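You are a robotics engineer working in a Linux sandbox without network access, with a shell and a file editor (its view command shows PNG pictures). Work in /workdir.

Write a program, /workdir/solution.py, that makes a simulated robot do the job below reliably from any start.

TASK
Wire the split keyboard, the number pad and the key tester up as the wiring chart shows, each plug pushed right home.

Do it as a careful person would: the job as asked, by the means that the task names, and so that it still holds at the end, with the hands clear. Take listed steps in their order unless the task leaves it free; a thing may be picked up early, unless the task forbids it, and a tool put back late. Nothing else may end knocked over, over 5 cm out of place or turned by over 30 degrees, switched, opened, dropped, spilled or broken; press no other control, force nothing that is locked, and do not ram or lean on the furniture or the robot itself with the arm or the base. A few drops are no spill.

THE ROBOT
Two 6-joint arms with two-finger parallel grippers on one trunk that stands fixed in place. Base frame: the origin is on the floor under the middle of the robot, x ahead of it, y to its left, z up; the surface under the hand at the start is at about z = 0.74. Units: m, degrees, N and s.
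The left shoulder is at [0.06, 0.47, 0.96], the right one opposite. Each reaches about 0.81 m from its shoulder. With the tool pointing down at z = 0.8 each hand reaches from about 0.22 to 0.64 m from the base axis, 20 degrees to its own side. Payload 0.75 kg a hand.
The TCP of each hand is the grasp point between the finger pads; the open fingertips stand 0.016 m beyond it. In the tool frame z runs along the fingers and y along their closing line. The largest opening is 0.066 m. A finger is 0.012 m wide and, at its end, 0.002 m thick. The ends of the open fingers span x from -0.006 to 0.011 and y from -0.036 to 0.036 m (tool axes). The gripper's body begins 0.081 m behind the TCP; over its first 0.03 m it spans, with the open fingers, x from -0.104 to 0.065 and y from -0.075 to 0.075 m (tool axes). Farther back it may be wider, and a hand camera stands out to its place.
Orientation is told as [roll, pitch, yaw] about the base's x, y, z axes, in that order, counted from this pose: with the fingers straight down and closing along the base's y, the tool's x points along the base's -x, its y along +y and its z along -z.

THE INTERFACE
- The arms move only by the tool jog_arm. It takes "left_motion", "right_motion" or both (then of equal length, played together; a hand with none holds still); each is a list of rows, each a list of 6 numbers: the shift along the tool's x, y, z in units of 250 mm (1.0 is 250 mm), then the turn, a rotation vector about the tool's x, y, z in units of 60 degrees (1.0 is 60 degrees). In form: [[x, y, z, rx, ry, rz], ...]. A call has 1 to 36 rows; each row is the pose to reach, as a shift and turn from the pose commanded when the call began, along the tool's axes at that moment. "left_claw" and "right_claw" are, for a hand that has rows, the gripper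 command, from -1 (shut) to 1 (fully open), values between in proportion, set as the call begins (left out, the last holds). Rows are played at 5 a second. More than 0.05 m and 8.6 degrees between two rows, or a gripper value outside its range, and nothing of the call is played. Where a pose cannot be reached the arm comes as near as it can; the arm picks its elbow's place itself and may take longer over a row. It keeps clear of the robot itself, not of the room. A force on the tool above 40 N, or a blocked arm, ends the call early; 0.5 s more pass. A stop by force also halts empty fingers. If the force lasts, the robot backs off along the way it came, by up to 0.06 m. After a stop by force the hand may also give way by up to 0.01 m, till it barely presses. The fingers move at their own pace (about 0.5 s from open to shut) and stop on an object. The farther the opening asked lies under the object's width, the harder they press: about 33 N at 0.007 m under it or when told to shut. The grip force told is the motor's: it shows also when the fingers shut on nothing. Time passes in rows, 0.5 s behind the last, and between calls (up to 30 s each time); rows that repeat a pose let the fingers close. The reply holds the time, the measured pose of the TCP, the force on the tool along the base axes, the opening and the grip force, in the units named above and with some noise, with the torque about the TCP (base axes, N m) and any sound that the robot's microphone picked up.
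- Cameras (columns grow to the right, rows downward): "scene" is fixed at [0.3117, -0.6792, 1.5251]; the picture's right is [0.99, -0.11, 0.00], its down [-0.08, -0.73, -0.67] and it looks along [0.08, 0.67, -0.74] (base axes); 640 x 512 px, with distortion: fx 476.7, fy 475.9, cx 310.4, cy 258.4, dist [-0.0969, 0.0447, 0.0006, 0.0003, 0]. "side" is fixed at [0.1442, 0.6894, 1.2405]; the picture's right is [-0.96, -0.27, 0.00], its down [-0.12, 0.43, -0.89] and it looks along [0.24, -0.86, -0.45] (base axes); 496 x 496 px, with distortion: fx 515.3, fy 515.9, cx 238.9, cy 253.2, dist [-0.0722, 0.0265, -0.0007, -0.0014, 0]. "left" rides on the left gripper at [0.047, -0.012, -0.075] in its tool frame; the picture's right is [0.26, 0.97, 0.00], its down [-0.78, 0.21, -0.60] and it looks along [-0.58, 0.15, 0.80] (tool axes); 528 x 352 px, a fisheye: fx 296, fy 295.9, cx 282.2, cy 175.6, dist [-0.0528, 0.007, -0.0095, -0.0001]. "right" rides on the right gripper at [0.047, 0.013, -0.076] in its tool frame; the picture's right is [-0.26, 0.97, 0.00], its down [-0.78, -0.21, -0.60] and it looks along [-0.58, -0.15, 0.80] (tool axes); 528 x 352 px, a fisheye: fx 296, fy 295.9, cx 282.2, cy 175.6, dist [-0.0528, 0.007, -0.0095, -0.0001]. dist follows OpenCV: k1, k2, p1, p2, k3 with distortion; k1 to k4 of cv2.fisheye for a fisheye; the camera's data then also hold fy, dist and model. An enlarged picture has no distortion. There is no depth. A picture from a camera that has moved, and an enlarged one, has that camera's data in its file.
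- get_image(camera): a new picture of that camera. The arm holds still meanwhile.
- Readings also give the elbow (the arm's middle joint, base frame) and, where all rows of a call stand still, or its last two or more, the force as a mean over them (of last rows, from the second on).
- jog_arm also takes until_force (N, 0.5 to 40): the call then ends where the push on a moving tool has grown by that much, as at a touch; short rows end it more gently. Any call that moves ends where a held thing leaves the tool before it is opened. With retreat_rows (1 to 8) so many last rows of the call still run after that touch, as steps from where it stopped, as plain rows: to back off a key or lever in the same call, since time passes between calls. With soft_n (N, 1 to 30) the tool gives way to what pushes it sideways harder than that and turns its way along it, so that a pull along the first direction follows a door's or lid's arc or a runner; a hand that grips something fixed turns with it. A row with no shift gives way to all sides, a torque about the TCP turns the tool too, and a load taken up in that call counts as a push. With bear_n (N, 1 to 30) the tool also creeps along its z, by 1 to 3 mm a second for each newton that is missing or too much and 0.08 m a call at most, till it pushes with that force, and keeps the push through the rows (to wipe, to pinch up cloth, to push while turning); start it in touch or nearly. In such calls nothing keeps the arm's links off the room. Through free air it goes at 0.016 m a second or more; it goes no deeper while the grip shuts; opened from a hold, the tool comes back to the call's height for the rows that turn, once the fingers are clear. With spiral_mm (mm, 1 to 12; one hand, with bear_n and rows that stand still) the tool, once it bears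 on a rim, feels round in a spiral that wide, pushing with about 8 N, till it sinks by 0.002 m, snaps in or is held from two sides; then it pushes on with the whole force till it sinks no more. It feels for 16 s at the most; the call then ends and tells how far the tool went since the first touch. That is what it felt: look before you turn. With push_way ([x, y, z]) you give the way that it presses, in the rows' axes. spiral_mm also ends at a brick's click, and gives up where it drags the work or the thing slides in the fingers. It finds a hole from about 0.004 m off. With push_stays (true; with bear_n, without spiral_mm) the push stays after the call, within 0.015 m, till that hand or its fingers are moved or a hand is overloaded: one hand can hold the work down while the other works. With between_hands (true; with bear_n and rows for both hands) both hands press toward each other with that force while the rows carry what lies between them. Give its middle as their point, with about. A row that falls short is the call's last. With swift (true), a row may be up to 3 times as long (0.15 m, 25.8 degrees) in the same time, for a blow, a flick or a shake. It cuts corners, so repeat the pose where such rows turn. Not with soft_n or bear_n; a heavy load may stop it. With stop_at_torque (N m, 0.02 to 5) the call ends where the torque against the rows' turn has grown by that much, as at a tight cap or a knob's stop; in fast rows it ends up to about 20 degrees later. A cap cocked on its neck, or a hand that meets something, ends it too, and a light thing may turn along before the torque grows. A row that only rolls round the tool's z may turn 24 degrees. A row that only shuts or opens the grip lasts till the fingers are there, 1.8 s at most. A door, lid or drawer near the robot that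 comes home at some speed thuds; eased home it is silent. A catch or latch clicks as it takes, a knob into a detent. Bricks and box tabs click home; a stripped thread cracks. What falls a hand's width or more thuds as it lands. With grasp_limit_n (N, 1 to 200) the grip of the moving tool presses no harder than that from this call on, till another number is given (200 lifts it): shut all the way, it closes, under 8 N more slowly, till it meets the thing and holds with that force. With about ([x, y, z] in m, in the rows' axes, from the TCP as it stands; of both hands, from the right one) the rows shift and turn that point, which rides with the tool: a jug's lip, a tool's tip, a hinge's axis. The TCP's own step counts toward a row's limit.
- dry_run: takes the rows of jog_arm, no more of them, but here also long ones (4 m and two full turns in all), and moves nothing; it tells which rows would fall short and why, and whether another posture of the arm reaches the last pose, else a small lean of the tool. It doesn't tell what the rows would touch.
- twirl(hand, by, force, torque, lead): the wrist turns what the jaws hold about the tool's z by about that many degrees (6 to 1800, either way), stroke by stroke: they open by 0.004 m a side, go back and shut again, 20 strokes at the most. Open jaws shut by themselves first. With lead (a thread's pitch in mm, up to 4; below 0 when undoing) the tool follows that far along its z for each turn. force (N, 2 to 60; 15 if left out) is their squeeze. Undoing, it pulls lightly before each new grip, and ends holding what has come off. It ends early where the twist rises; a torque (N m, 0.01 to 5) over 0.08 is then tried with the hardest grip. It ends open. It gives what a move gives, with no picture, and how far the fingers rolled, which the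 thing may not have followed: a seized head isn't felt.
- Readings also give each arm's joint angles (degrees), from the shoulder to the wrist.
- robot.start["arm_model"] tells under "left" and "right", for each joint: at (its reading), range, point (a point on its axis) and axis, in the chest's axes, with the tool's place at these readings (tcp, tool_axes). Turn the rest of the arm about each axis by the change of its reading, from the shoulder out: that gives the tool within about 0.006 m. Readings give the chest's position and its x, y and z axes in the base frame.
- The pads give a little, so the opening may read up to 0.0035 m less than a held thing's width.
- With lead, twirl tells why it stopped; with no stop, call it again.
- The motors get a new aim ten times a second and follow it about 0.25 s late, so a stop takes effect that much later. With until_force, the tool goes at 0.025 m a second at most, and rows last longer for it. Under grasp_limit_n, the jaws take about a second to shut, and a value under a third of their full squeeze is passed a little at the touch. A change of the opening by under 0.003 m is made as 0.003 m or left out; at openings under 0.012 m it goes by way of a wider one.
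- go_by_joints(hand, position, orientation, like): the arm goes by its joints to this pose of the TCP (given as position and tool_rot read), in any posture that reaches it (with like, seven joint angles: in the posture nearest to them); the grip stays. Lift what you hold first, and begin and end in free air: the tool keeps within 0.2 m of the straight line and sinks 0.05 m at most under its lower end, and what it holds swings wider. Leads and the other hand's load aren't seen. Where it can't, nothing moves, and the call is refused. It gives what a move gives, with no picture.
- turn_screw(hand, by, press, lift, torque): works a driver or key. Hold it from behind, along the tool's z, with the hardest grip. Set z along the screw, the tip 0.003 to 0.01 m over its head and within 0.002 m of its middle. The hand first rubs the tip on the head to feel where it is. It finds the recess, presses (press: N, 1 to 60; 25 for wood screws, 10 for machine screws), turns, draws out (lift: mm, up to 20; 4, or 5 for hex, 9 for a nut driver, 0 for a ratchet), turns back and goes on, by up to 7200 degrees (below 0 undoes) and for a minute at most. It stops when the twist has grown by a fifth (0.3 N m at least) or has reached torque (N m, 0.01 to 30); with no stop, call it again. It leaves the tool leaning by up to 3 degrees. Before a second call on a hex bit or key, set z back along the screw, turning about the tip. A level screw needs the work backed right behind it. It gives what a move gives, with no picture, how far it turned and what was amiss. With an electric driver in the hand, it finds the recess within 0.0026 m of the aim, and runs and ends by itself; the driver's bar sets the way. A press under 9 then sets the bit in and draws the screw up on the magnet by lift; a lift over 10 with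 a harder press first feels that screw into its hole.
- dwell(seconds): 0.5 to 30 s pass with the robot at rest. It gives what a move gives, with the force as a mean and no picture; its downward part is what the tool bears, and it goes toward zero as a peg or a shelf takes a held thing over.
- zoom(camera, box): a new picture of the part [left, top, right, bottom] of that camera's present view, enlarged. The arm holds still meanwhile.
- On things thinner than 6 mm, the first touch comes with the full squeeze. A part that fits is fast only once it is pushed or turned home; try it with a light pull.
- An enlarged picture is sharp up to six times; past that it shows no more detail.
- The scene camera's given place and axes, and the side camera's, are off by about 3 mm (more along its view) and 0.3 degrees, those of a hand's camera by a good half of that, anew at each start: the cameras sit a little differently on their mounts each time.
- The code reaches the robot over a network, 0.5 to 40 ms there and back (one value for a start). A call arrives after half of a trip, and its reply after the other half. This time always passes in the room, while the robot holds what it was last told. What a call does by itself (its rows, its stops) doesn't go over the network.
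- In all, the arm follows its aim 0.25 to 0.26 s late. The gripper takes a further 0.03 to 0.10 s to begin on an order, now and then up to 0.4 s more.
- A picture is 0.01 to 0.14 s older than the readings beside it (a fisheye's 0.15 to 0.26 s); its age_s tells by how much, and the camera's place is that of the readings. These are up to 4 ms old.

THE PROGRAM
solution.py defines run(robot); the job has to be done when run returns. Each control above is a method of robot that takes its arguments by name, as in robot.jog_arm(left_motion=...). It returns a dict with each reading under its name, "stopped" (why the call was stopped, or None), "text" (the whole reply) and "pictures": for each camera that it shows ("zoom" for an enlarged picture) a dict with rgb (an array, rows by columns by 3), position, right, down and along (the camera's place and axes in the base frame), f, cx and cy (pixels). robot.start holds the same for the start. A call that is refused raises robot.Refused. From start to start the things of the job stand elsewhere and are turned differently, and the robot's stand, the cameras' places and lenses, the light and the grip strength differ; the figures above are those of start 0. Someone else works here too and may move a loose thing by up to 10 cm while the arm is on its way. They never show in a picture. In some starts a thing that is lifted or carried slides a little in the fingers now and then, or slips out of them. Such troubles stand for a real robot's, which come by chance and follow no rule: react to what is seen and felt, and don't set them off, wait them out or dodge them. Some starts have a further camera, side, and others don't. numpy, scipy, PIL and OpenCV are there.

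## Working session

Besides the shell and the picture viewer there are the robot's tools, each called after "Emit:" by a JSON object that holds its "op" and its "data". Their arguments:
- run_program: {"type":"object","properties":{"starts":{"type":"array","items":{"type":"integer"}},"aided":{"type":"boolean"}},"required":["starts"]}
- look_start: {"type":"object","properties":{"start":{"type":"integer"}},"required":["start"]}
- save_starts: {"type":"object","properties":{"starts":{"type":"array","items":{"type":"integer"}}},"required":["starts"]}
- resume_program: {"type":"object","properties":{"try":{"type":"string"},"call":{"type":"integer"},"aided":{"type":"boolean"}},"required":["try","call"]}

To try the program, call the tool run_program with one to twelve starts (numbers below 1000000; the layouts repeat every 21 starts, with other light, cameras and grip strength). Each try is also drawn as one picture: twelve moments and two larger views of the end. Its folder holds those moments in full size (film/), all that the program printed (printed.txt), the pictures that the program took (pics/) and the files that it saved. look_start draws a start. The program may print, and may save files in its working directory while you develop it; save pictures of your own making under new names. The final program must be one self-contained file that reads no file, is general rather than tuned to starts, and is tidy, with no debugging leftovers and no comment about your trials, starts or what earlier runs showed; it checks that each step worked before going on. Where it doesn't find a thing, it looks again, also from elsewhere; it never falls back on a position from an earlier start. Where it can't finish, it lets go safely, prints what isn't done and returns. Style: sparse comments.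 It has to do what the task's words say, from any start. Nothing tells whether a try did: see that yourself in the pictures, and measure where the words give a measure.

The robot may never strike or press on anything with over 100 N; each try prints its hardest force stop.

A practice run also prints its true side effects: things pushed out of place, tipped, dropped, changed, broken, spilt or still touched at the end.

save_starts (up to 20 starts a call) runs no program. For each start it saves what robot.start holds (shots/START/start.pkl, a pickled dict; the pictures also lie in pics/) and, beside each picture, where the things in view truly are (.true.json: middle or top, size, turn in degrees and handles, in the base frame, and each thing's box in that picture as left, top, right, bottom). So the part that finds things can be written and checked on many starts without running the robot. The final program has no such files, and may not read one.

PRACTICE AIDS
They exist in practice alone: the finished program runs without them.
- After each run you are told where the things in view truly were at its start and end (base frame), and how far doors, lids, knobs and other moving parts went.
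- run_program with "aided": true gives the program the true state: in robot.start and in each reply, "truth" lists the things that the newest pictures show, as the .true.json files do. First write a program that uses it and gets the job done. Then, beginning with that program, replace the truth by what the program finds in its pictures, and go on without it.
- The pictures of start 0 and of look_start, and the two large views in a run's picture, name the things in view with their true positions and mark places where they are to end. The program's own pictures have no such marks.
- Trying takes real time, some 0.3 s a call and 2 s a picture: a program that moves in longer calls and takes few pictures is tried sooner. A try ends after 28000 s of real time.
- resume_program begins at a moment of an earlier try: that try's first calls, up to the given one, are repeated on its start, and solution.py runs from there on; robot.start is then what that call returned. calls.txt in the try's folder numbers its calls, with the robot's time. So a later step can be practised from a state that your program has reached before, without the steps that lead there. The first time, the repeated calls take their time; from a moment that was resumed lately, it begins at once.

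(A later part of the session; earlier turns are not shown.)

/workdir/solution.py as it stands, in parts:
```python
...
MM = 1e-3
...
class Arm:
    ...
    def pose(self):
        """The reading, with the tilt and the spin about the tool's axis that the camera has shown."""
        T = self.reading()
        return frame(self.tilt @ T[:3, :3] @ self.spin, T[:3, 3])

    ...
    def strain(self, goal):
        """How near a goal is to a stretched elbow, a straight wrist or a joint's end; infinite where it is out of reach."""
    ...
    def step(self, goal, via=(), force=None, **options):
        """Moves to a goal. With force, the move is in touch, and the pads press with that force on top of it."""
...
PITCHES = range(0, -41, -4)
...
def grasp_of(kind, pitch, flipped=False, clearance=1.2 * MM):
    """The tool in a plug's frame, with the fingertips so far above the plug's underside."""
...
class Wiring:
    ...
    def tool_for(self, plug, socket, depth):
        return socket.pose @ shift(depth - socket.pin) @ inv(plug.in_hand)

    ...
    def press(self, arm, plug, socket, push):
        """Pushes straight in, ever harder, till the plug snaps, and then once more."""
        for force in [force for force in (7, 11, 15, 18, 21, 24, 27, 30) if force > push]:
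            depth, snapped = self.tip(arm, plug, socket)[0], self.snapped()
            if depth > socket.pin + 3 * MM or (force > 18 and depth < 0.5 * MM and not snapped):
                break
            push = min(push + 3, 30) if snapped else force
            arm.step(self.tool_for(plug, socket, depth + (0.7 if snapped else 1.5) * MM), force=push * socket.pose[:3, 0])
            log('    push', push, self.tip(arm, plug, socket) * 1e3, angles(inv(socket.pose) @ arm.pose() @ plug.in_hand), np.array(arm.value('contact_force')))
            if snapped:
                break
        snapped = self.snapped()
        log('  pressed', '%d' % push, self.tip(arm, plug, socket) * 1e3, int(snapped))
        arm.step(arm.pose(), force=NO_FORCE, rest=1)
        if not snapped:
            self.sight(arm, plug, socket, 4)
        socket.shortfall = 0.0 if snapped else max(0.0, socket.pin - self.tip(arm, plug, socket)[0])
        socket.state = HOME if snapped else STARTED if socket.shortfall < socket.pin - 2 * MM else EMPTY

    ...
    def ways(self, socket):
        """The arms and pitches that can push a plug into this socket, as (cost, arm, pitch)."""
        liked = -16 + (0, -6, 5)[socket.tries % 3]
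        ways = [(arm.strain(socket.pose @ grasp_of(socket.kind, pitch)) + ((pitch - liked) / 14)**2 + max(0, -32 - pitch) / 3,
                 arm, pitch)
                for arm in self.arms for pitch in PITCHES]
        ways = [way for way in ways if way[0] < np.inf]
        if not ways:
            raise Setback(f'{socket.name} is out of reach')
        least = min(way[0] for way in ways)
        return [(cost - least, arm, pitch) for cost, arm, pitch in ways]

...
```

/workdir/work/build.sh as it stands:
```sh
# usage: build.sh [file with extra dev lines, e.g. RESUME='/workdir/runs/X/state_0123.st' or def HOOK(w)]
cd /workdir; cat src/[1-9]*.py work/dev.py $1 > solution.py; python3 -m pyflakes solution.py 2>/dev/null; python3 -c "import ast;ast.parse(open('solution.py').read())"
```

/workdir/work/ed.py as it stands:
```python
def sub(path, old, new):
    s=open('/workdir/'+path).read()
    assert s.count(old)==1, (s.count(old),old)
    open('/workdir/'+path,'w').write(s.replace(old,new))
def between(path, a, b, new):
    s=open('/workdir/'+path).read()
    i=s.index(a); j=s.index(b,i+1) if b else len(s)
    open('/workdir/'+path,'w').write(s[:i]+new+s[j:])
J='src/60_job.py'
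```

```bash
cd /workdir && cat src/30_plugs.py src/40_arm.py src/50_rig.py
```

```text
# Plugs. Frame: middle of the body's front, x along the pin, z up. Sizes in mm.
BODIES = {'barrel': (26, 11, 11, 2.0), 'usb_a': (26, 16, 9, 1.5), 'usb_c': (26, 13, 8.3, 1.5), 'jack': (26, 10, 10, 2.0)}
PINS = {'barrel': (9, 5.5, 5.5), 'usb_a': (8, 12, 4.5), 'usb_c': (6, 8.4, 2.6), 'jack': (13, 3.5, 3.5)}
SLEEVE = (9.3, 7.2, 5.0)
CORD = 4.0
CABLES = {'red': ('barrel', 'barrel'), 'blue': ('usb_a', 'usb_c'),
          'yellow': ('usb_a', 'usb_c'), 'green': ('jack', 'jack')}
LENGTHS = {'red': 0.34, 'blue': 0.43, 'yellow': 0.34, 'green': 0.35}
TINTS = {'red': (1, -0.6, -0.4), 'yellow': (0.5, 0.5, -1), 'blue': (-0.4, -0.6, 1), 'green': (-0.5, 1, -0.5)}
CORNERS = np.array([[x, y, z] for x in (-1, 1) for y in (-1, 1) for z in (-1, 1)], float)
BALL = unit(np.array([[x, y, z] for x in range(5) for y in range(5) for z in range(5) if x + y + z == 4], float))


def body_points(kind):
    length, width, height, radius = BODIES[kind]
    inner = np.array([length, width, height]) / 2 - radius
    return ((CORNERS[:, None] * (inner + radius * BALL)).reshape(-1, 3) - [length / 2, 0, 0]) * MM


def ring(x, diameter):
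    a = np.linspace(0, 2 * np.pi, 24, endpoint=False)
    return np.c_[np.full(24, x), np.cos(a) * diameter / 2, np.sin(a) * diameter / 2] * MM


def pin_points(kind):
    if kind in ROUND:
        return np.vstack([ring(0, PINS[kind][1]), ring(PINS[kind][0], PINS[kind][1])])
    return (CORNERS + [1, 0, 0]) * PINS[kind] / 2 * MM


def sleeve_points(kind):
    back = -BODIES[kind][0]
    return np.vstack([ring(back, SLEEVE[1]), ring(back - SLEEVE[0], SLEEVE[2])])


def silhouette(view, T, cloud, spacing=0.7):
    """Evenly spaced points on the outline of a convex cloud, their pixels and outward normals."""
    uv = view.pixels(cloud, T)
    hull = cv2.convexHull(uv.astype(np.float32), returnPoints=False)[:, 0]
    hull = np.r_[hull, hull[0]]
    sides = np.diff(uv[hull], axis=0)
    run = np.r_[0, np.cumsum(norm(sides, axis=1) + 1e-9)]
    at = np.arange(0, run[-1], max(1.0, spacing * view.scale(T)))
    k = np.searchsorted(run, at, 'right') - 1
    part = ((at - run[k]) / (run[k + 1] - run[k]))[:, None]
    points = cloud[hull[k]] * (1 - part) + cloud[hull[k + 1]] * part
    here = view.pixels(points, T)
    normals = unit(sides[k][:, ::-1] * [1, -1])
    normals *= np.sign(((here - here.mean(0)) * normals).sum(1))[:, None]
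    return points, here, normals


def tint(view, colour):
    """How much of this colour each pixel has: the amount, and that as a share of its brightness."""
    if not hasattr(view, 'tints'):
        view.tints, view.light = {}, view.rgb.max(2)
    if colour not in view.tints:
        rgb = view.rgb * getattr(view, 'balance', np.ones(3, np.float32))
        r, g, b = np.moveaxis(cv2.GaussianBlur(rgb, (0, 0), 0.8), -1, 0)
        lead = {'red': r - np.maximum(1.25 * g - 0.25 * b, b), 'yellow': 1.1 * np.minimum(r, g) - 0.1 * np.maximum(r, g) - b,
                'blue': b - np.maximum(r, g), 'green': g - np.maximum(r, b)}[colour]
        view.tints[colour] = rgb @ np.float32(TINTS[colour]), lead / (np.maximum(np.maximum(r, g), b) + 10)
    return view.tints[colour]


def has_colour(view, colour, uv):
    """Which pixels have the colour itself, and not just its glow on something near."""
    purity = tint(view, colour)[1]
    return sample(purity, uv) > max(0.2, 0.5 * np.percentile(purity[::2, ::2], 99.7))


def fit_plug(view, T, colour, kind, leeway, reach=2.0):
    """Fits the body's outline and the black sleeve's to the picture."""
    amount, purity = tint(view, colour)
    body, sleeve = body_points(kind), sleeve_points(kind)
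    cord = np.vstack([ring(x, CORD) for x in -BODIES[kind][0] - SLEEVE[0] - np.array([0, 5])])

    def edges(T, cloud, image, sign, reach, covers, spacing=0.7):
        points, uv, normals = silhouette(view, T, cloud, spacing)
        mask = view.hidden.copy()
        for cover in covers:
            view.hide(view.pixels(cover, T), 0.4 * view.scale(T) + reach / 2, mask)
        seen = view.shows(uv, mask)
        points, uv, normals = points[seen], uv[seen], sign * normals[seen]
        if not seen.any():
            return points, uv, normals, seen[seen]
        offset, fall = find_edges(image, uv, normals, reach)
        return points, uv + normals * offset[:, None], normals, fall > 0.25 * np.percentile(fall, 70)

    def match(T, reach):
        scale = view.scale(T)
        outer = edges(T, body, amount if reach < max(3.1, 0.35 * scale) else purity, 1, reach, [sleeve])
        if len(outer[0]):
            outer[3][:] &= sample(purity, (outer[1] - outer[2] * max(2, 0.7 * scale))[None])[0] > 0.1
        inner = edges(T, sleeve, view.light, -1, reach, [cord])
        return [np.concatenate(part) for part in zip(outer, inner)]

    reaches = np.maximum(np.array([reach, reach, reach / 2, 0.6, 0.3, 0.3]) * view.scale(T), [4, 4, 3.5, 3.2, 2.5, 2.5])
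    return fit_pose(view, T, match, reaches, T, leeway)


def best_fit(view, starts, sort, leeway, reach):
    """The first good fit from these starts, else the best."""
    fits = []
    for T in starts:
        fits.append(fit_plug(view, T, *sort, leeway, reach))
        if fits[-1][1] > 0.72:
            break
    return max(fits, key=lambda fit: fit[1])


def patch(x0, x1, y0, y1, step=2.0):
    xs, ys = (np.linspace(a, b, max(1, int(round((b - a) / step)) + 1)) for a, b in ((x0, x1), (y0, y1)))
    return np.stack(np.meshgrid(xs, ys), -1).reshape(-1, 2)


def grown(mask, radius):
    return cv2.dilate(mask.astype(np.uint8), cv2.getStructuringElement(cv2.MORPH_ELLIPSE, (2 * radius + 1,) * 2)) > 0


class Floor:
    """The table from above, a pixel a millimetre, as one view shows it."""

    def __init__(self, view, low, high, height):
        self.low, self.height = np.array(low, float), height
        x, y = np.meshgrid(np.arange(low[0], high[0], MM), np.arange(low[1], high[1], MM))
        uv = view.pixels(np.stack([x, y, np.full_like(x, height)], -1))
        self.seen = view.shows(uv)
        self.masks = {colour: has_colour(view, colour, uv) & self.seen for colour in CABLES}
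        self.points = np.stack([x, y], -1)
        light = sample(view.rgb.max(2), uv)
        around = cv2.blur(cv2.dilate(light * self.seen, np.ones((21, 21), np.uint8)), (15, 15))
        self.coloured = np.any(list(self.masks.values()), 0)
        self.black = (light < 0.4 * around) & self.seen & ~self.coloured

    def at(self, image, point):
        return sample(image, (point[None, None, :2] - self.low) / MM)[0, 0]

    def candidates(self, colour):
        """Places that look like a plug's body with its sleeve and cable behind it."""
        mask = self.masks[colour]
        own = np.where(mask, 1, np.where(self.coloured | ~self.seen, 0.45, 0)).astype(np.float32)
        black = np.where(self.black, 1, np.where((self.coloured & ~mask) | ~self.seen, 0.4, 0)).astype(np.float32)
        core = cv2.erode(mask.astype(np.uint8), cv2.getStructuringElement(cv2.MORPH_ELLIPSE, (7, 7)))
        spots = np.argwhere(cv2.dilate(core, np.ones((7, 7), np.uint8))[::2, ::2])[:, ::-1] * 2.0
        spots = spots[::1 + len(spots) // 1500]
        if not len(spots):
            return []
        flank = 11 if CABLES[colour][0] == 'usb_a' else 8.5
        parts = [(own, patch(-11, 11, -4, 4, 2.7), 1.0), (black, patch(-22, -16, -1, 1), 0.6),
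                 (own, patch(-31, -26, 0, 0), 0.2), (own, patch(17.5, 20, -4, 4), -0.4),
                 (own, np.vstack([patch(-10, 10, y, y, 4) for y in (-flank, flank)]), -0.4)]
        yaws = np.arange(-180, 180, 6)
        scores = np.array([sum(weight * sample(image, spots[:, None] + local @ euler(yaw=yaw)[:2, :2].T).mean(1)
                               for image, local, weight in parts) for yaw in yaws])
        best, found = scores.max(0), []
        while best.max() > 0.85 and len(found) < 5:
            k = best.argmax()
            middle = frame(euler(yaw=yaws[scores[:, k].argmax()]), np.r_[self.low + spots[k] * MM, self.height])
            found.append((float(best[k]), middle @ shift(13 * MM)))
            best[norm(spots - spots[k], axis=1) < 14] = 0
        return found

    def crossings(self):
        """For each (upper, lower) pair of colours, how much of the upper shows in gaps of the lower."""
        x, y = np.mgrid[-4:5, -4:5]
        rods = [np.uint8((np.abs(x * np.sin(a) - y * np.cos(a)) <= 0.5) & (np.hypot(x, y) < 4.2))
                for a in np.radians(range(0, 180, 10))]
        bridged = {colour: np.any([cv2.morphologyEx(np.uint8(mask), cv2.MORPH_CLOSE, rod) for rod in rods], 0) & ~mask
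                   for colour, mask in self.masks.items()}
        return {(upper, lower): (self.masks[upper] & bridged[lower]).sum() for upper, lower in permutations(CABLES, 2)}

    def runs_from(self, colour, start):
        """How far each place lies from start along the cord of this colour, which may pass under others."""
        own = self.masks[colour]
        passable = grown(own, 7) | grown(own, 20) & (self.coloured | ~self.seen)
        reached = norm(self.points - start[:2], axis=-1) < 0.015
        runs = np.where(reached, 0, 1).astype(np.float32)
        for run in np.arange(0.02, 0.25, 0.005):
            reached = grown(reached, 5) & passable
            runs[reached & (runs > run)] = run
        return runs

    def pinches(self, colour, where):
        """Straight pieces of a cord in a region, as (how much else lies at the fingers' place, frame along the cord)."""
        own, others = self.points[self.masks[colour]], self.points[self.coloured & ~self.masks[colour]]
        for point in self.points[self.masks[colour] & where][::14]:
            piece = own[norm(own - point, axis=1) < 0.009]
            variances, axes = np.linalg.eigh(np.cov(piece.T, bias=True))
            if variances[0] < 3.5e-6 and variances[1] > 16e-6:
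                beside, mine = (np.abs((marks - piece.mean(0)) @ axes) for marks in (others, own))
                crowd = (beside < 0.016).all(1).sum() + ((mine < 0.015).all(1) & (mine[:, 0] > 0.005)).sum()
                yaw = np.degrees(np.arctan2(*axes[::-1, 1]))
                yield crowd, frame(euler(yaw=(yaw + 90) % 180 - 90), np.r_[piece.mean(0), self.height])


class Plug:
    def __init__(self, colour, kind, pose, quality, sharp=True):
        self.colour, self.kind, self.pose, self.quality, self.sharp = colour, kind, pose, quality, sharp
        self.sort, self.in_hand, self.finder = (colour, kind), None, None

    def middle(self):
        return carry(self.pose, [-13 * MM, 0, 0])


def fit_rolled(view, T, sort):
    """Fits a plug that its cable holds tilted or on edge."""
    period = 90 if sort[1] in ROUND else 180
    fits = [fit_plug(view, T @ frame(euler(roll)), *sort, spread(6, [15, 8, 12]), 3)
            for roll in np.array([-0.25, 0.25, 0.5]) * period]
    P, share = max(fits, key=lambda fit: fit[1])
    return P @ frame(euler(-period * round(angles(P)[0] / period))), share


def fit_candidate(view, score, T, sort, leeway):
    """The plug of this sort at a place on the floor that has scored so; None where it does not fit."""
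    nudges = [(0, 0), (-4, 0), (4, 0), (0, -9), (0, 9)][:5 if score > 1.3 else 1]
    starts = [T @ shift(-0.013) @ frame(euler(yaw=yaw), [x * MM, 0, 0]) @ shift(0.013) for x, yaw in nudges]
    P, share = best_fit(view, starts, sort, leeway, 3)
    if share < 0.8 and score > 1.1 and view.scale(T) > 2.5:
        rolled, better = fit_rolled(view, T, sort)
        if better > share + 0.1:
            P, share = rolled, better
    log('  plug', *sort, P[:3, 3] * 1e3, angles(P), '%.2f %.2f' % (score, share)) if share + score > 1.5 else 0
    if share + score > 1.3 and share > 0.2 and norm(P[:2, 3] - T[:2, 3]) < 0.02:
        return Plug(*sort, P, share + score - 8 * abs(P[2, 3] - T[2, 3]), share > 0.35)
    return None


def find_strands(plug, sightings):
    """Points about a plug, in its level frame, where all of the (view, pose) sightings allow another cable."""
    grid = np.stack(np.meshgrid(np.arange(-66, 22, 1.5), np.arange(-15, 15.1, 1.5), np.arange(-3, 27, 1.5)), -1) * MM
    grid = grid.reshape(len(grid), -1, 3)
    strands = np.zeros(grid.shape[:2], bool)
    for colour in CABLES:
        allowed, shown = True, False
        for view, P in sightings:
            own = view.hidden.copy()
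            view.hide(view.pixels(body_points(plug.kind), P), 1.5 * view.scale(P), own)
            uv = view.pixels(grid, level(P))
            hit = has_colour(view, colour, uv)
            allowed &= hit | ~view.shows(uv)
            shown |= hit & view.shows(uv, own if colour == plug.colour else None)
        cord = (grid[..., 0] < -0.031) & (grid[..., 2] < 0.01) & (np.abs(grid[..., 1]) < -0.5 * grid[..., 0] - 0.012)
        strands |= allowed & shown & ~(cord & (colour == plug.colour))
    return grid[strands]


def snagged(view, P, kind):
    """Whether a cord hangs on the pin of a plug that stands just before its socket."""
    uv = view.pixels(np.insert(patch(0, PINS[kind][0], -7, 7, 0.5), 2, 3, 1)[None] * MM, P)
    return sum((has_colour(view, colour, uv) & view.shows(uv)).sum() for colour in CABLES) > 60


JOINTS = [0, 1, 3, 4, 5, 6]
STIFFNESS = np.degrees([1.35, 5.0, 4.0, 1.15, 2.35, 1.0])  # N m a radian
PAD = np.array([2.5, 0, 11.0]) * MM
PAD_GIVE = 1.1 * MM
WIDE_OPEN = 0.066


def tool_axes(pitch=0.0, yaw=0.0):
    return euler(0, pitch, yaw) @ FINGERS_DOWN


class Arm:
    """One arm. A joint lags its command by sag + or - friction; both are learnt from free moves and fed forward."""

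    def __init__(self, rig, side):
        self.rig, self.side = rig, side
        self.sign = 1 if side == 'left' else -1
        model, chest = rig.reply['arm_model'][side], np.array(rig.reply['chest position'])
        self.q0 = np.radians(model['at'])[JOINTS]
        self.limits = np.radians(model['range'])[JOINTS]
        self.pivots = np.array(model['point'])[JOINTS] + chest
        self.axes = unit(np.array(model['axis'])[JOINTS])
        self.home = frame(Rotation.from_matrix(np.array(model['tool_axes']).T).as_matrix(), model['tcp'] + chest)
        self.command, self.aim, self.anchored = self.reading(), self.q0.copy(), False
        self.lag = np.radians([[0, 0.2], [-1.0, 0.7], [-0.6, 0.35], [0, 0.25], [0, 0.2], [0, 0.35]])
        self.doubt = np.array([np.diag(np.radians([0.6, 0.2])**2)] * 6)
        self.tilt, self.spin, self.high_error = EYE, EYE, np.zeros(3)

    def value(self, name):
        return self.rig.reply[f'{self.side}_{name}']

    def reading(self):
        return frame(euler(*self.value('tool_rot')) @ FINGERS_DOWN, self.value('position'))

    def pose(self):
        """The reading, with the tilt and the spin about the tool's axis that the camera has shown."""
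        T = self.reading()
        return frame(self.tilt @ T[:3, :3] @ self.spin, T[:3, 3])

    def as_read(self, T):
        return frame(self.tilt.T @ T[:3, :3] @ self.spin.T, T[:3, 3])

    def correct(self, turn):
        """Takes in that the hand is truly turned by this much more, about the base's axes."""
        R = turned(turn) @ self.pose()[:3, :3]
        self.spin = self.spin @ turned(UP * turn[2] / R[2, 2])
        self.tilt = R @ (self.reading()[:3, :3] @ self.spin).T

    def forward(self, q):
        T, axes, pivots = np.eye(4), [], []
        for axis, pivot, angle in zip(self.axes, self.pivots, q - self.q0):
            axes.append(T[:3, :3] @ axis)
            pivots.append(carry(T, pivot))
            R = turned(axis * angle)
            T = T @ frame(R, pivot - R @ pivot)
        T = T @ self.home
        return T, np.vstack([np.cross(axes, T[:3, 3] - pivots).T, np.transpose(axes)])

    def solve(self, T, q):
        q = q.copy()
        for _ in range(40):
            here, J = self.forward(q)
            miss = np.r_[T[:3, 3] - here[:3, 3], cv2.Rodrigues(T[:3, :3] @ here[:3, :3].T)[0].ravel()]
            if np.abs(miss).max() < 2e-5:
                break
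            step = np.linalg.solve(J.T @ J + 1e-5 * np.eye(6), J.T @ miss)
            q += step * min(1, 0.3 / np.abs(step).max())
            q[2] = max(q[2], 0.1)
        return q

    def joints(self):
        return self.solve(self.reading(), np.radians(self.value('joint angles'))[JOINTS])

    def strain(self, goal):
        """How near a goal is to a stretched elbow, a straight wrist or a joint's end; infinite where it is out of reach."""
        T = self.as_read(goal)
        q = self.solve(T, self.q0)
        _, _, elbow, forearm, wrist, _ = np.degrees(q)
        room = np.degrees(np.minimum(q - self.limits[:, 0], self.limits[:, 1] - q)).min()
        if norm(gap(self.forward(q)[0], T)) > 1e-3 or room < 2.5 or elbow < 18 or wrist < 8 or abs(forearm) > 100:
            return np.inf
        return (max(0, 42 - elbow) / 12)**2 + (max(0, 26 - wrist) / 8)**2 + (max(0, 8 - room) / 3)**2

    def play(self, poses, claw=None, rest=3, pace=0.04):
        """Runs the command through these poses and lets the arm come to rest; False if it ended early."""
        path = [self.command]
        for T in poses:
            start, step = path[-1], gap(path[-1], T)
            count = int(max(norm(step[:3]) / pace, np.degrees(norm(step[3:])) / 7)) + 1
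            path += [stepped(start, step * (k + 1) / count) for k in range(count)]
        path = path[1:] + path[-1:] * rest
        grip = {} if claw is None else {self.side + '_claw': float(np.clip(2 * claw / WIDE_OPEN - 1, -1, 1))}
        for k in range(0, len(path), 36):
            part = path[k:k + 36]
            rows = [(gap(self.command, T) / np.repeat([0.25, np.pi / 3], 3)).tolist() for T in part]
            reply = self.rig.call('jog_arm', **{self.side + '_motion': rows}, **grip)
            short = re.search(r'out of reach.*?row (\d+)', reply['text'])
            self.command = self.reading() if reply['stopped'] else part[int(short[1]) - 1 if short else -1]
            if reply['stopped'] or short:
                self.anchored = False
                return False
        return True

    def grip(self, opening):
        self.play([self.command], claw=opening, rest=2)

    def learn(self, before, way):
        q = self.joints()
        lead, moved = self.aim - q, q - before
        travel = norm(moved[:3])
        if np.abs(lead - self.lag[:, 0] - way * self.lag[:, 1]).max() > np.radians(2.5):
            self.anchored = False
            return
        for j in range(6):
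            self.doubt[j] += np.diag(np.radians([0.05, 0.015])**2 + (travel * np.array([0.02, 0.002]))**2)
            h = np.array([1.0, way[j]])
            surprise = lead[j] - h @ self.lag[j]
            if way[j] and (moved[j] * way[j] > np.radians(0.08) or surprise * way[j] > 0):
                gain = self.doubt[j] @ h / (h @ self.doubt[j] @ h + np.radians(0.1)**2)
                self.lag[j] += gain * np.clip(surprise, -0.02, 0.02)
                self.doubt[j] -= np.outer(gain, h @ self.doubt[j])
        self.lag[:, 1] = np.clip(self.lag[:, 1], np.radians(0.08), np.radians(2))

    def step(self, goal, via=(), force=None, **options):
        """Moves to a goal. With force, the move is in touch, and the pads press with that force on top of it."""
        q = start = self.joints()
        path = []
        for T in via:
            q = self.solve(self.as_read(T), q)
            path.append(self.forward(q + self.lag[:, 0])[0])
        end = self.solve(self.as_read(goal), q)
        way = np.sign(end - q) * (np.abs(end - q) > np.radians([0.05, 0.05, 0.05, 0.15, 0.15, 0.15]))
        self.aim = end + self.lag[:, 0] + way * self.lag[:, 1]
        if force is not None:
            T, J = self.forward(end)
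            self.aim += J.T @ np.r_[force, np.cross(T[:3, :3] @ PAD, force)] / STIFFNESS
        done = self.play(path + [self.forward(self.aim)[0]], **options)
        if done and force is None and not via and norm(end - start) < 0.5:
            self.learn(start, way)
        return done

    def nudge(self, point, goal, learn=True):
        """Brings a point of the tool to a goal with the three big joints, while the wrist stays as it is."""
        q = self.joints()
        T, J = self.forward(q)
        here = carry(self.pose(), point)
        need = np.linalg.solve(J[:3, :3] + np.cross(J[3:, :3].T, here - T[:3, 3]).T, goal - here)
        way = np.r_[np.sign(need) * (np.abs(need) > np.radians(0.025)), 0, 0, 0]
        self.aim = q + np.r_[need, 0, 0, 0] + self.lag[:, 0] + way * self.lag[:, 1]
        done = self.play([self.forward(self.aim)[0]])
        if done and learn:
            self.learn(q, way)
        return done

    def anchor(self, goal):
        """Goes to a pose in free air by the joints, after which the command is known outright."""
        try:
            self.rig.call('go_by_joints', hand=self.side, position=goal[:3, 3].tolist(),
                          orientation=angles(goal[:3, :3] @ FINGERS_DOWN).tolist(),
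                          like=np.insert(np.degrees(self.solve(goal, self.q0)), 2, 0).tolist())
        except self.rig.robot.Refused:
            return
        self.command, self.anchored = goal, not self.rig.reply['stopped']


# Corners of a finger's inner face in the tool frame (x, z), its thickness there and how far it leans out, in mm.
FINGER = np.array([[-3, 16.5, 2.5, 0], [8.5, 16.5, 2.5, 0], [-9, -20, 24, 3.3], [20, -20, 24, 3.3],
                   [-16, -62, 42, 9], [30, -62, 42, 9]])
HAND = np.array([[x, y, z] for x, z, half in ((-104, -81, 75), (65, -81, 75), (62, -66, 35), (80, -110, 75))
                 for y in (-half, 0, half)]) * MM


def finger_points(side, opening, offset=0.0, margin=0.0):
    x, z, thickness, lean = FINGER.T * MM
    inner = np.c_[x, offset + side * (opening / 2 - margin + lean), z]
    cloud = np.vstack([inner, inner + np.outer(side * (thickness + 2 * margin), EYE[1])])
    return (cloud[:, None] + cloud[None]).reshape(-1, 3) / 2


def hand_points(opening):
    return np.vstack([HAND, finger_points(-1, opening), finger_points(1, opening)])


def in_fingers(tool, opening, points, outer=False):
    """Which points lie between the fingers or at their tips; with outer, also those under their backs."""
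    x, y, z = carry(inv(tool), points).T / MM
    low, high, thickness = (np.interp(-z, -FINGER[::2, 1], part) for part in (FINGER[::2, 0], FINGER[1::2, 0], FINGER[::2, 2]))
    return (x > low - 2) & (x < high + 2) & (z < 24) & (np.abs(y) < opening / 2 / MM + (thickness + 1 if outer else 3))


def hide_fingers(view, opening, offset, margin):
    view.hidden[:] = 0
    for side in (-1, 1):
        view.hide(view.pixels(finger_points(side, opening, offset, margin), view.tool))


def box_points(T, back, front, half_width, half_height):
    return carry(T, (CORNERS * [(front - back) / 2, half_width, half_height] + [(back + front) / 2, 0, 0]) * MM)


class Rig:
    """The robot with its two arms and their cameras."""

    def __init__(self, robot):
        self.robot, self.reply, self.snaps, self.pops = robot, dict(robot.start), 0, 0
        self.arms = [Arm(self, side) for side in ('left', 'right')]
        for arm in self.arms:
            arm.wide = wide = View(robot.start['pictures'][arm.side])
            arm.camera, arm.finger_offset = inv(arm.reading()) @ wide.pose, 0.0
            table = np.c_[patch(300, 440, -60, 60, 4) * MM + [0, arm.pose()[1, 3]], np.full(36 * 31, TABLE)]
            white = np.median(sample(wide.rgb, wide.pixels(table)[None])[0], axis=0) + 1
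            arm.balance = np.clip(white.mean() / white, 0.75, 1.3).astype(np.float32)

    def call(self, name, **arguments):
        reply = getattr(self.robot, name)(**arguments)
        self.reply = {**self.reply, 'stopped': None, **reply}
        heard = ' '.join(line for line in reply['text'].splitlines() if line.startswith('heard'))
        self.snaps += 'snap' in heard or 'click' in heard
        self.pops += 'pop' in heard
        return reply

    def look(self, arm, points):
        """The hand camera's picture, enlarged to these points."""
        uv = arm.wide.lens(carry(inv(arm.pose() @ arm.camera), points))
        half = int(np.clip(np.ptp(uv, axis=0).max() / 2 + 6, 44, min(arm.wide.size) / 2 - 1))
        middle = np.clip((uv.min(0) + uv.max(0)) / 2, half, arm.wide.size - half).astype(int)
        box = np.r_[middle - half, middle + half].tolist()
        picture = self.call('zoom', camera=arm.side, box=box)['pictures']['zoom']
        view = View(picture)
        view.tool, view.balance = arm.pose(), arm.balance
        view.pose = view.tool @ arm.camera
        hide_fingers(view, arm.value('width'), arm.finger_offset, 1.2 * MM)
        log('pic', keep(picture, view, self, arm))
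        return view
```

```bash
cd /workdir && ls runs | tail -30 | tr '\n' ' '; grep -h -B1 -A3 "blocked" runs/02[345]*/log.txt | cut -c1-200 | head -120
```

```text
021_start22 021_start23 021_start24 021_start25 021_start26 021_start27 021_start28 021_start29 021_start30 022_start22 023_start22 023_start24 023_start27 023_start30 024_start27 024_start31 024_start32 024_start33 024_start34 024_start35 024_start36 024_start37 025_start101 025_start102 025_start103 025_start104 025_start105 025_start106 025_start107 025_start108   hand [-10.7 1. 15.6] [-0.2 11.8 0.5] 0.95
   [788 jog_arm t=968.2] stops so far: 2, the hardest at 40 N stopped in row 3 (right hand): the arm was blocked; the commanded pose is now the measured one
  pressed 30 [10.5 0.7 -0.5] 0
pic 232 call 790 t 969
  hand [-10.7 1. 15.6] [-0.2 11.6 0.4] 0.95
--
  hand [-8.9 0.8 19.8] [-0.5 23.5 -0.9] 0.83
   [928 jog_arm t=1148.1] stops so far: 3, the hardest at 40 N stopped in row 4 (right hand): the arm was blocked; the commanded pose is now the measured one
   [929 jog_arm t=1149.6] stops so far: 4, the hardest at 40 N stopped in row 6 (right hand): the arm was blocked; the commanded pose is now the measured one
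   [930 jog_arm t=1151.0] stops so far: 5, the hardest at 40 N stopped in row 5 (right hand): the arm was blocked; the commanded pose is now the measured one
  pressed 30 [4.7 -0.7 0.3] 0
pic 274 call 932 t 1152
  hand [-8.8 1.1 19.8] [0.2 23.5 0.4] 0.95
--
   [567 jog_arm t=702.7] heard: snap
   [568 jog_arm t=703.7] stops so far: 1 stopped in row 3 (right hand): the arm was blocked; the commanded pose is now the measured one
  pressed 24 [5.4 -0.5 0.9] 1
pic 158 call 574 t 710
  check main half USB 0.73 1.00 0.91 [0.2 -0.1 -0.2] [0. -0.1 0. ] 0.00
--
  hand [-9.2 -1.8 19.4] [0.4 17.9 1.1] 1.00
   [573 jog_arm t=710.4] stops so far: 1 stopped in row 3 (left hand): the arm was blocked; the commanded pose is now the measured one
   [574 jog_arm t=712.0] stops so far: 2 stopped in row 6 (left hand): the arm was blocked (hand on something outside); the commanded pose is now the measured one
  pressed 30 [12.4 0.3 2.8] 0
pic 149 call 576 t 713
  hand [-4. -2.4 18.4] [-0.2 20.4 -0.6] 0.85
--
    push 18 [7. -1.1 0. ] [0.1 -0.2 -0.2] [-13.6 2. -4.6]
   [217 jog_arm t=267.0] stops so far: 1 stopped in row 4 (right hand): the arm was blocked; the commanded pose is now the measured one
    push 21 [7.2 -0.8 -0.2] [-0. -0.1 0.2] [0.3 0. 1.3]
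  pressed 21 [7.2 -0.8 -0.2] 1
pic 54 call 223 t 272
--
    push 18 [6.3 0.3 -0.2] [-0.1 -0. 0.1] [-21.3 -2. 1.2]
   [619 jog_arm t=767.3] stops so far: 2 stopped in row 4 (right hand): the arm was blocked; the commanded pose is now the measured one
    push 21 [6.1 0.1 -0.1] [-0.2 0.1 0.1] [-0.1 -0.9 2.3]
   [620 jog_arm t=768.9] stops so far: 3 stopped in row 6 (right hand): the arm was blocked; the commanded pose is now the measured one
    push 24 [6.1 -0. -0. ] [-0.1 0. -0.2] [-1.5 -2. 1.2]
   [621 jog_arm t=770.4] stops so far: 4 stopped in row 5 (right hand): the arm was blocked; the commanded pose is now the measured one
    push 27 [5.8 -0.1 0.1] [0. 0.3 -0.2] [0.8 -0.2 0.7]
   [622 jog_arm t=772.0] stops so far: 5 stopped in row 6 (right hand): the arm was blocked; the commanded pose is now the measured one
    push 30 [6.1 -0.1 0.1] [0.2 -0.1 -0. ] [-0.3 -0.6 -0.1]
  pressed 30 [6.1 -0.1 0.1] 0
pic 169 call 624 t 773
--
    push 18 [4.9 1.1 0.6] [0.2 0.3 0.3] [-21. 2.5 2.2]
   [189 jog_arm t=225.6] stops so far: 1 stopped in row 4 (left hand): the arm was blocked; the commanded pose is now the measured one
    push 21 [4.7 0.6 0.8] [0.3 0.3 0.3] [-0.7 0.3 1.4]
  pressed 21 [4.7 0.6 0.8] 1
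pic 41 call 196 t 237
--
    push 18 [-2.6 0.8 -1.4] [0.2 -0.1 0.1] [-18.1 1.8 0.7]
   [345 jog_arm t=445.4] stops so far: 1 stopped in row 4 (right hand): the arm was blocked; the commanded pose is now the measured one
    push 21 [-3.1 0.3 -1. ] [-0.3 0.1 0.4] [-2.4 -2.8 0.3]
   [346 jog_arm t=446.9] stops so far: 2 stopped in row 5 (right hand): the arm was blocked; the commanded pose is now the measured one
    push 24 [-2.9 0.8 -0.9] [0.3 0.1 0. ] [-2.1 -2.7 0.2]
   [347 jog_arm t=448.6] stops so far: 3 stopped in row 6 (right hand): the arm was blocked; the commanded pose is now the measured one
    push 27 [-1.4 1.4 1.3] [0. -0.1 0.5] [-1.1 -1.5 0.7]
   [348 jog_arm t=450.1] stops so far: 4 stopped in row 6 (right hand): the arm was blocked; the commanded pose is now the measured one
    push 30 [5.1 0.6 6.9] [0.6 -0.8 -0. ] [0.6 1.3 0.5]
  pressed 30 [5.1 0.6 6.9] 0
pic 91 call 350 t 451
```

```bash
cd /workdir/work && cp -r ../src src_025 && cat > e1.py <<'EOF'
from ed import *
sub(J, '''and then once more."""
        for force in''', '''and then once more."""
        stops = 0
        for force in''')
sub(J, '''            arm.step(self.tool_for(plug, socket, depth + (0.7 if snapped else 1.5) * MM), force=push * socket.pose[:3, 0])
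''', '''            goal = self.tool_for(plug, socket, depth + (0.7 if snapped else 1.5) * MM)
            stops += not arm.step(goal, force=push * socket.pose[:3, 0])
''')
sub(J, '''            if snapped:
                break
        snapped = self.snapped()''', '''            if snapped or stops == 2:
                break
        snapped = self.snapped()''')
sub(J, '''        ways = [(arm.strain(socket.pose @ grasp_of(socket.kind, pitch)) + ((pitch - liked) / 14)**2 + max(0, -32 - pitch) / 3,
                 arm, pitch)
                for arm in self.arms for pitch in PITCHES]
        ways = [way for way in ways if way[0] < np.inf]
''', '''        dislike = {pitch: ((pitch - liked) / 14)**2 + max(0, -32 - pitch) / 3 for pitch in PITCHES}
        ways = [(arm.strain(socket.pose @ grasp_of(socket.kind, pitch)) + dislike[pitch], arm, pitch)
                for arm in self.arms for pitch in PITCHES]
        ways = [way for way in ways if way[0] < np.inf]
''')
EOF
python3 e1.py && sh build.sh && echo built && grep -n "stops" ../solution.py
```

```text
built
1452:        stops = 0
1459:            stops += not arm.step(goal, force=push * socket.pose[:3, 0])
1461:            if snapped or stops == 2:
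1720:    extra = [l for l in r['text'].split('\n') if not l.startswith(('left', 'right', 'chest', 'time', 'every row', 'truth')) and not (l.startswith('stops so far') and not r.get('stopped'))]
```

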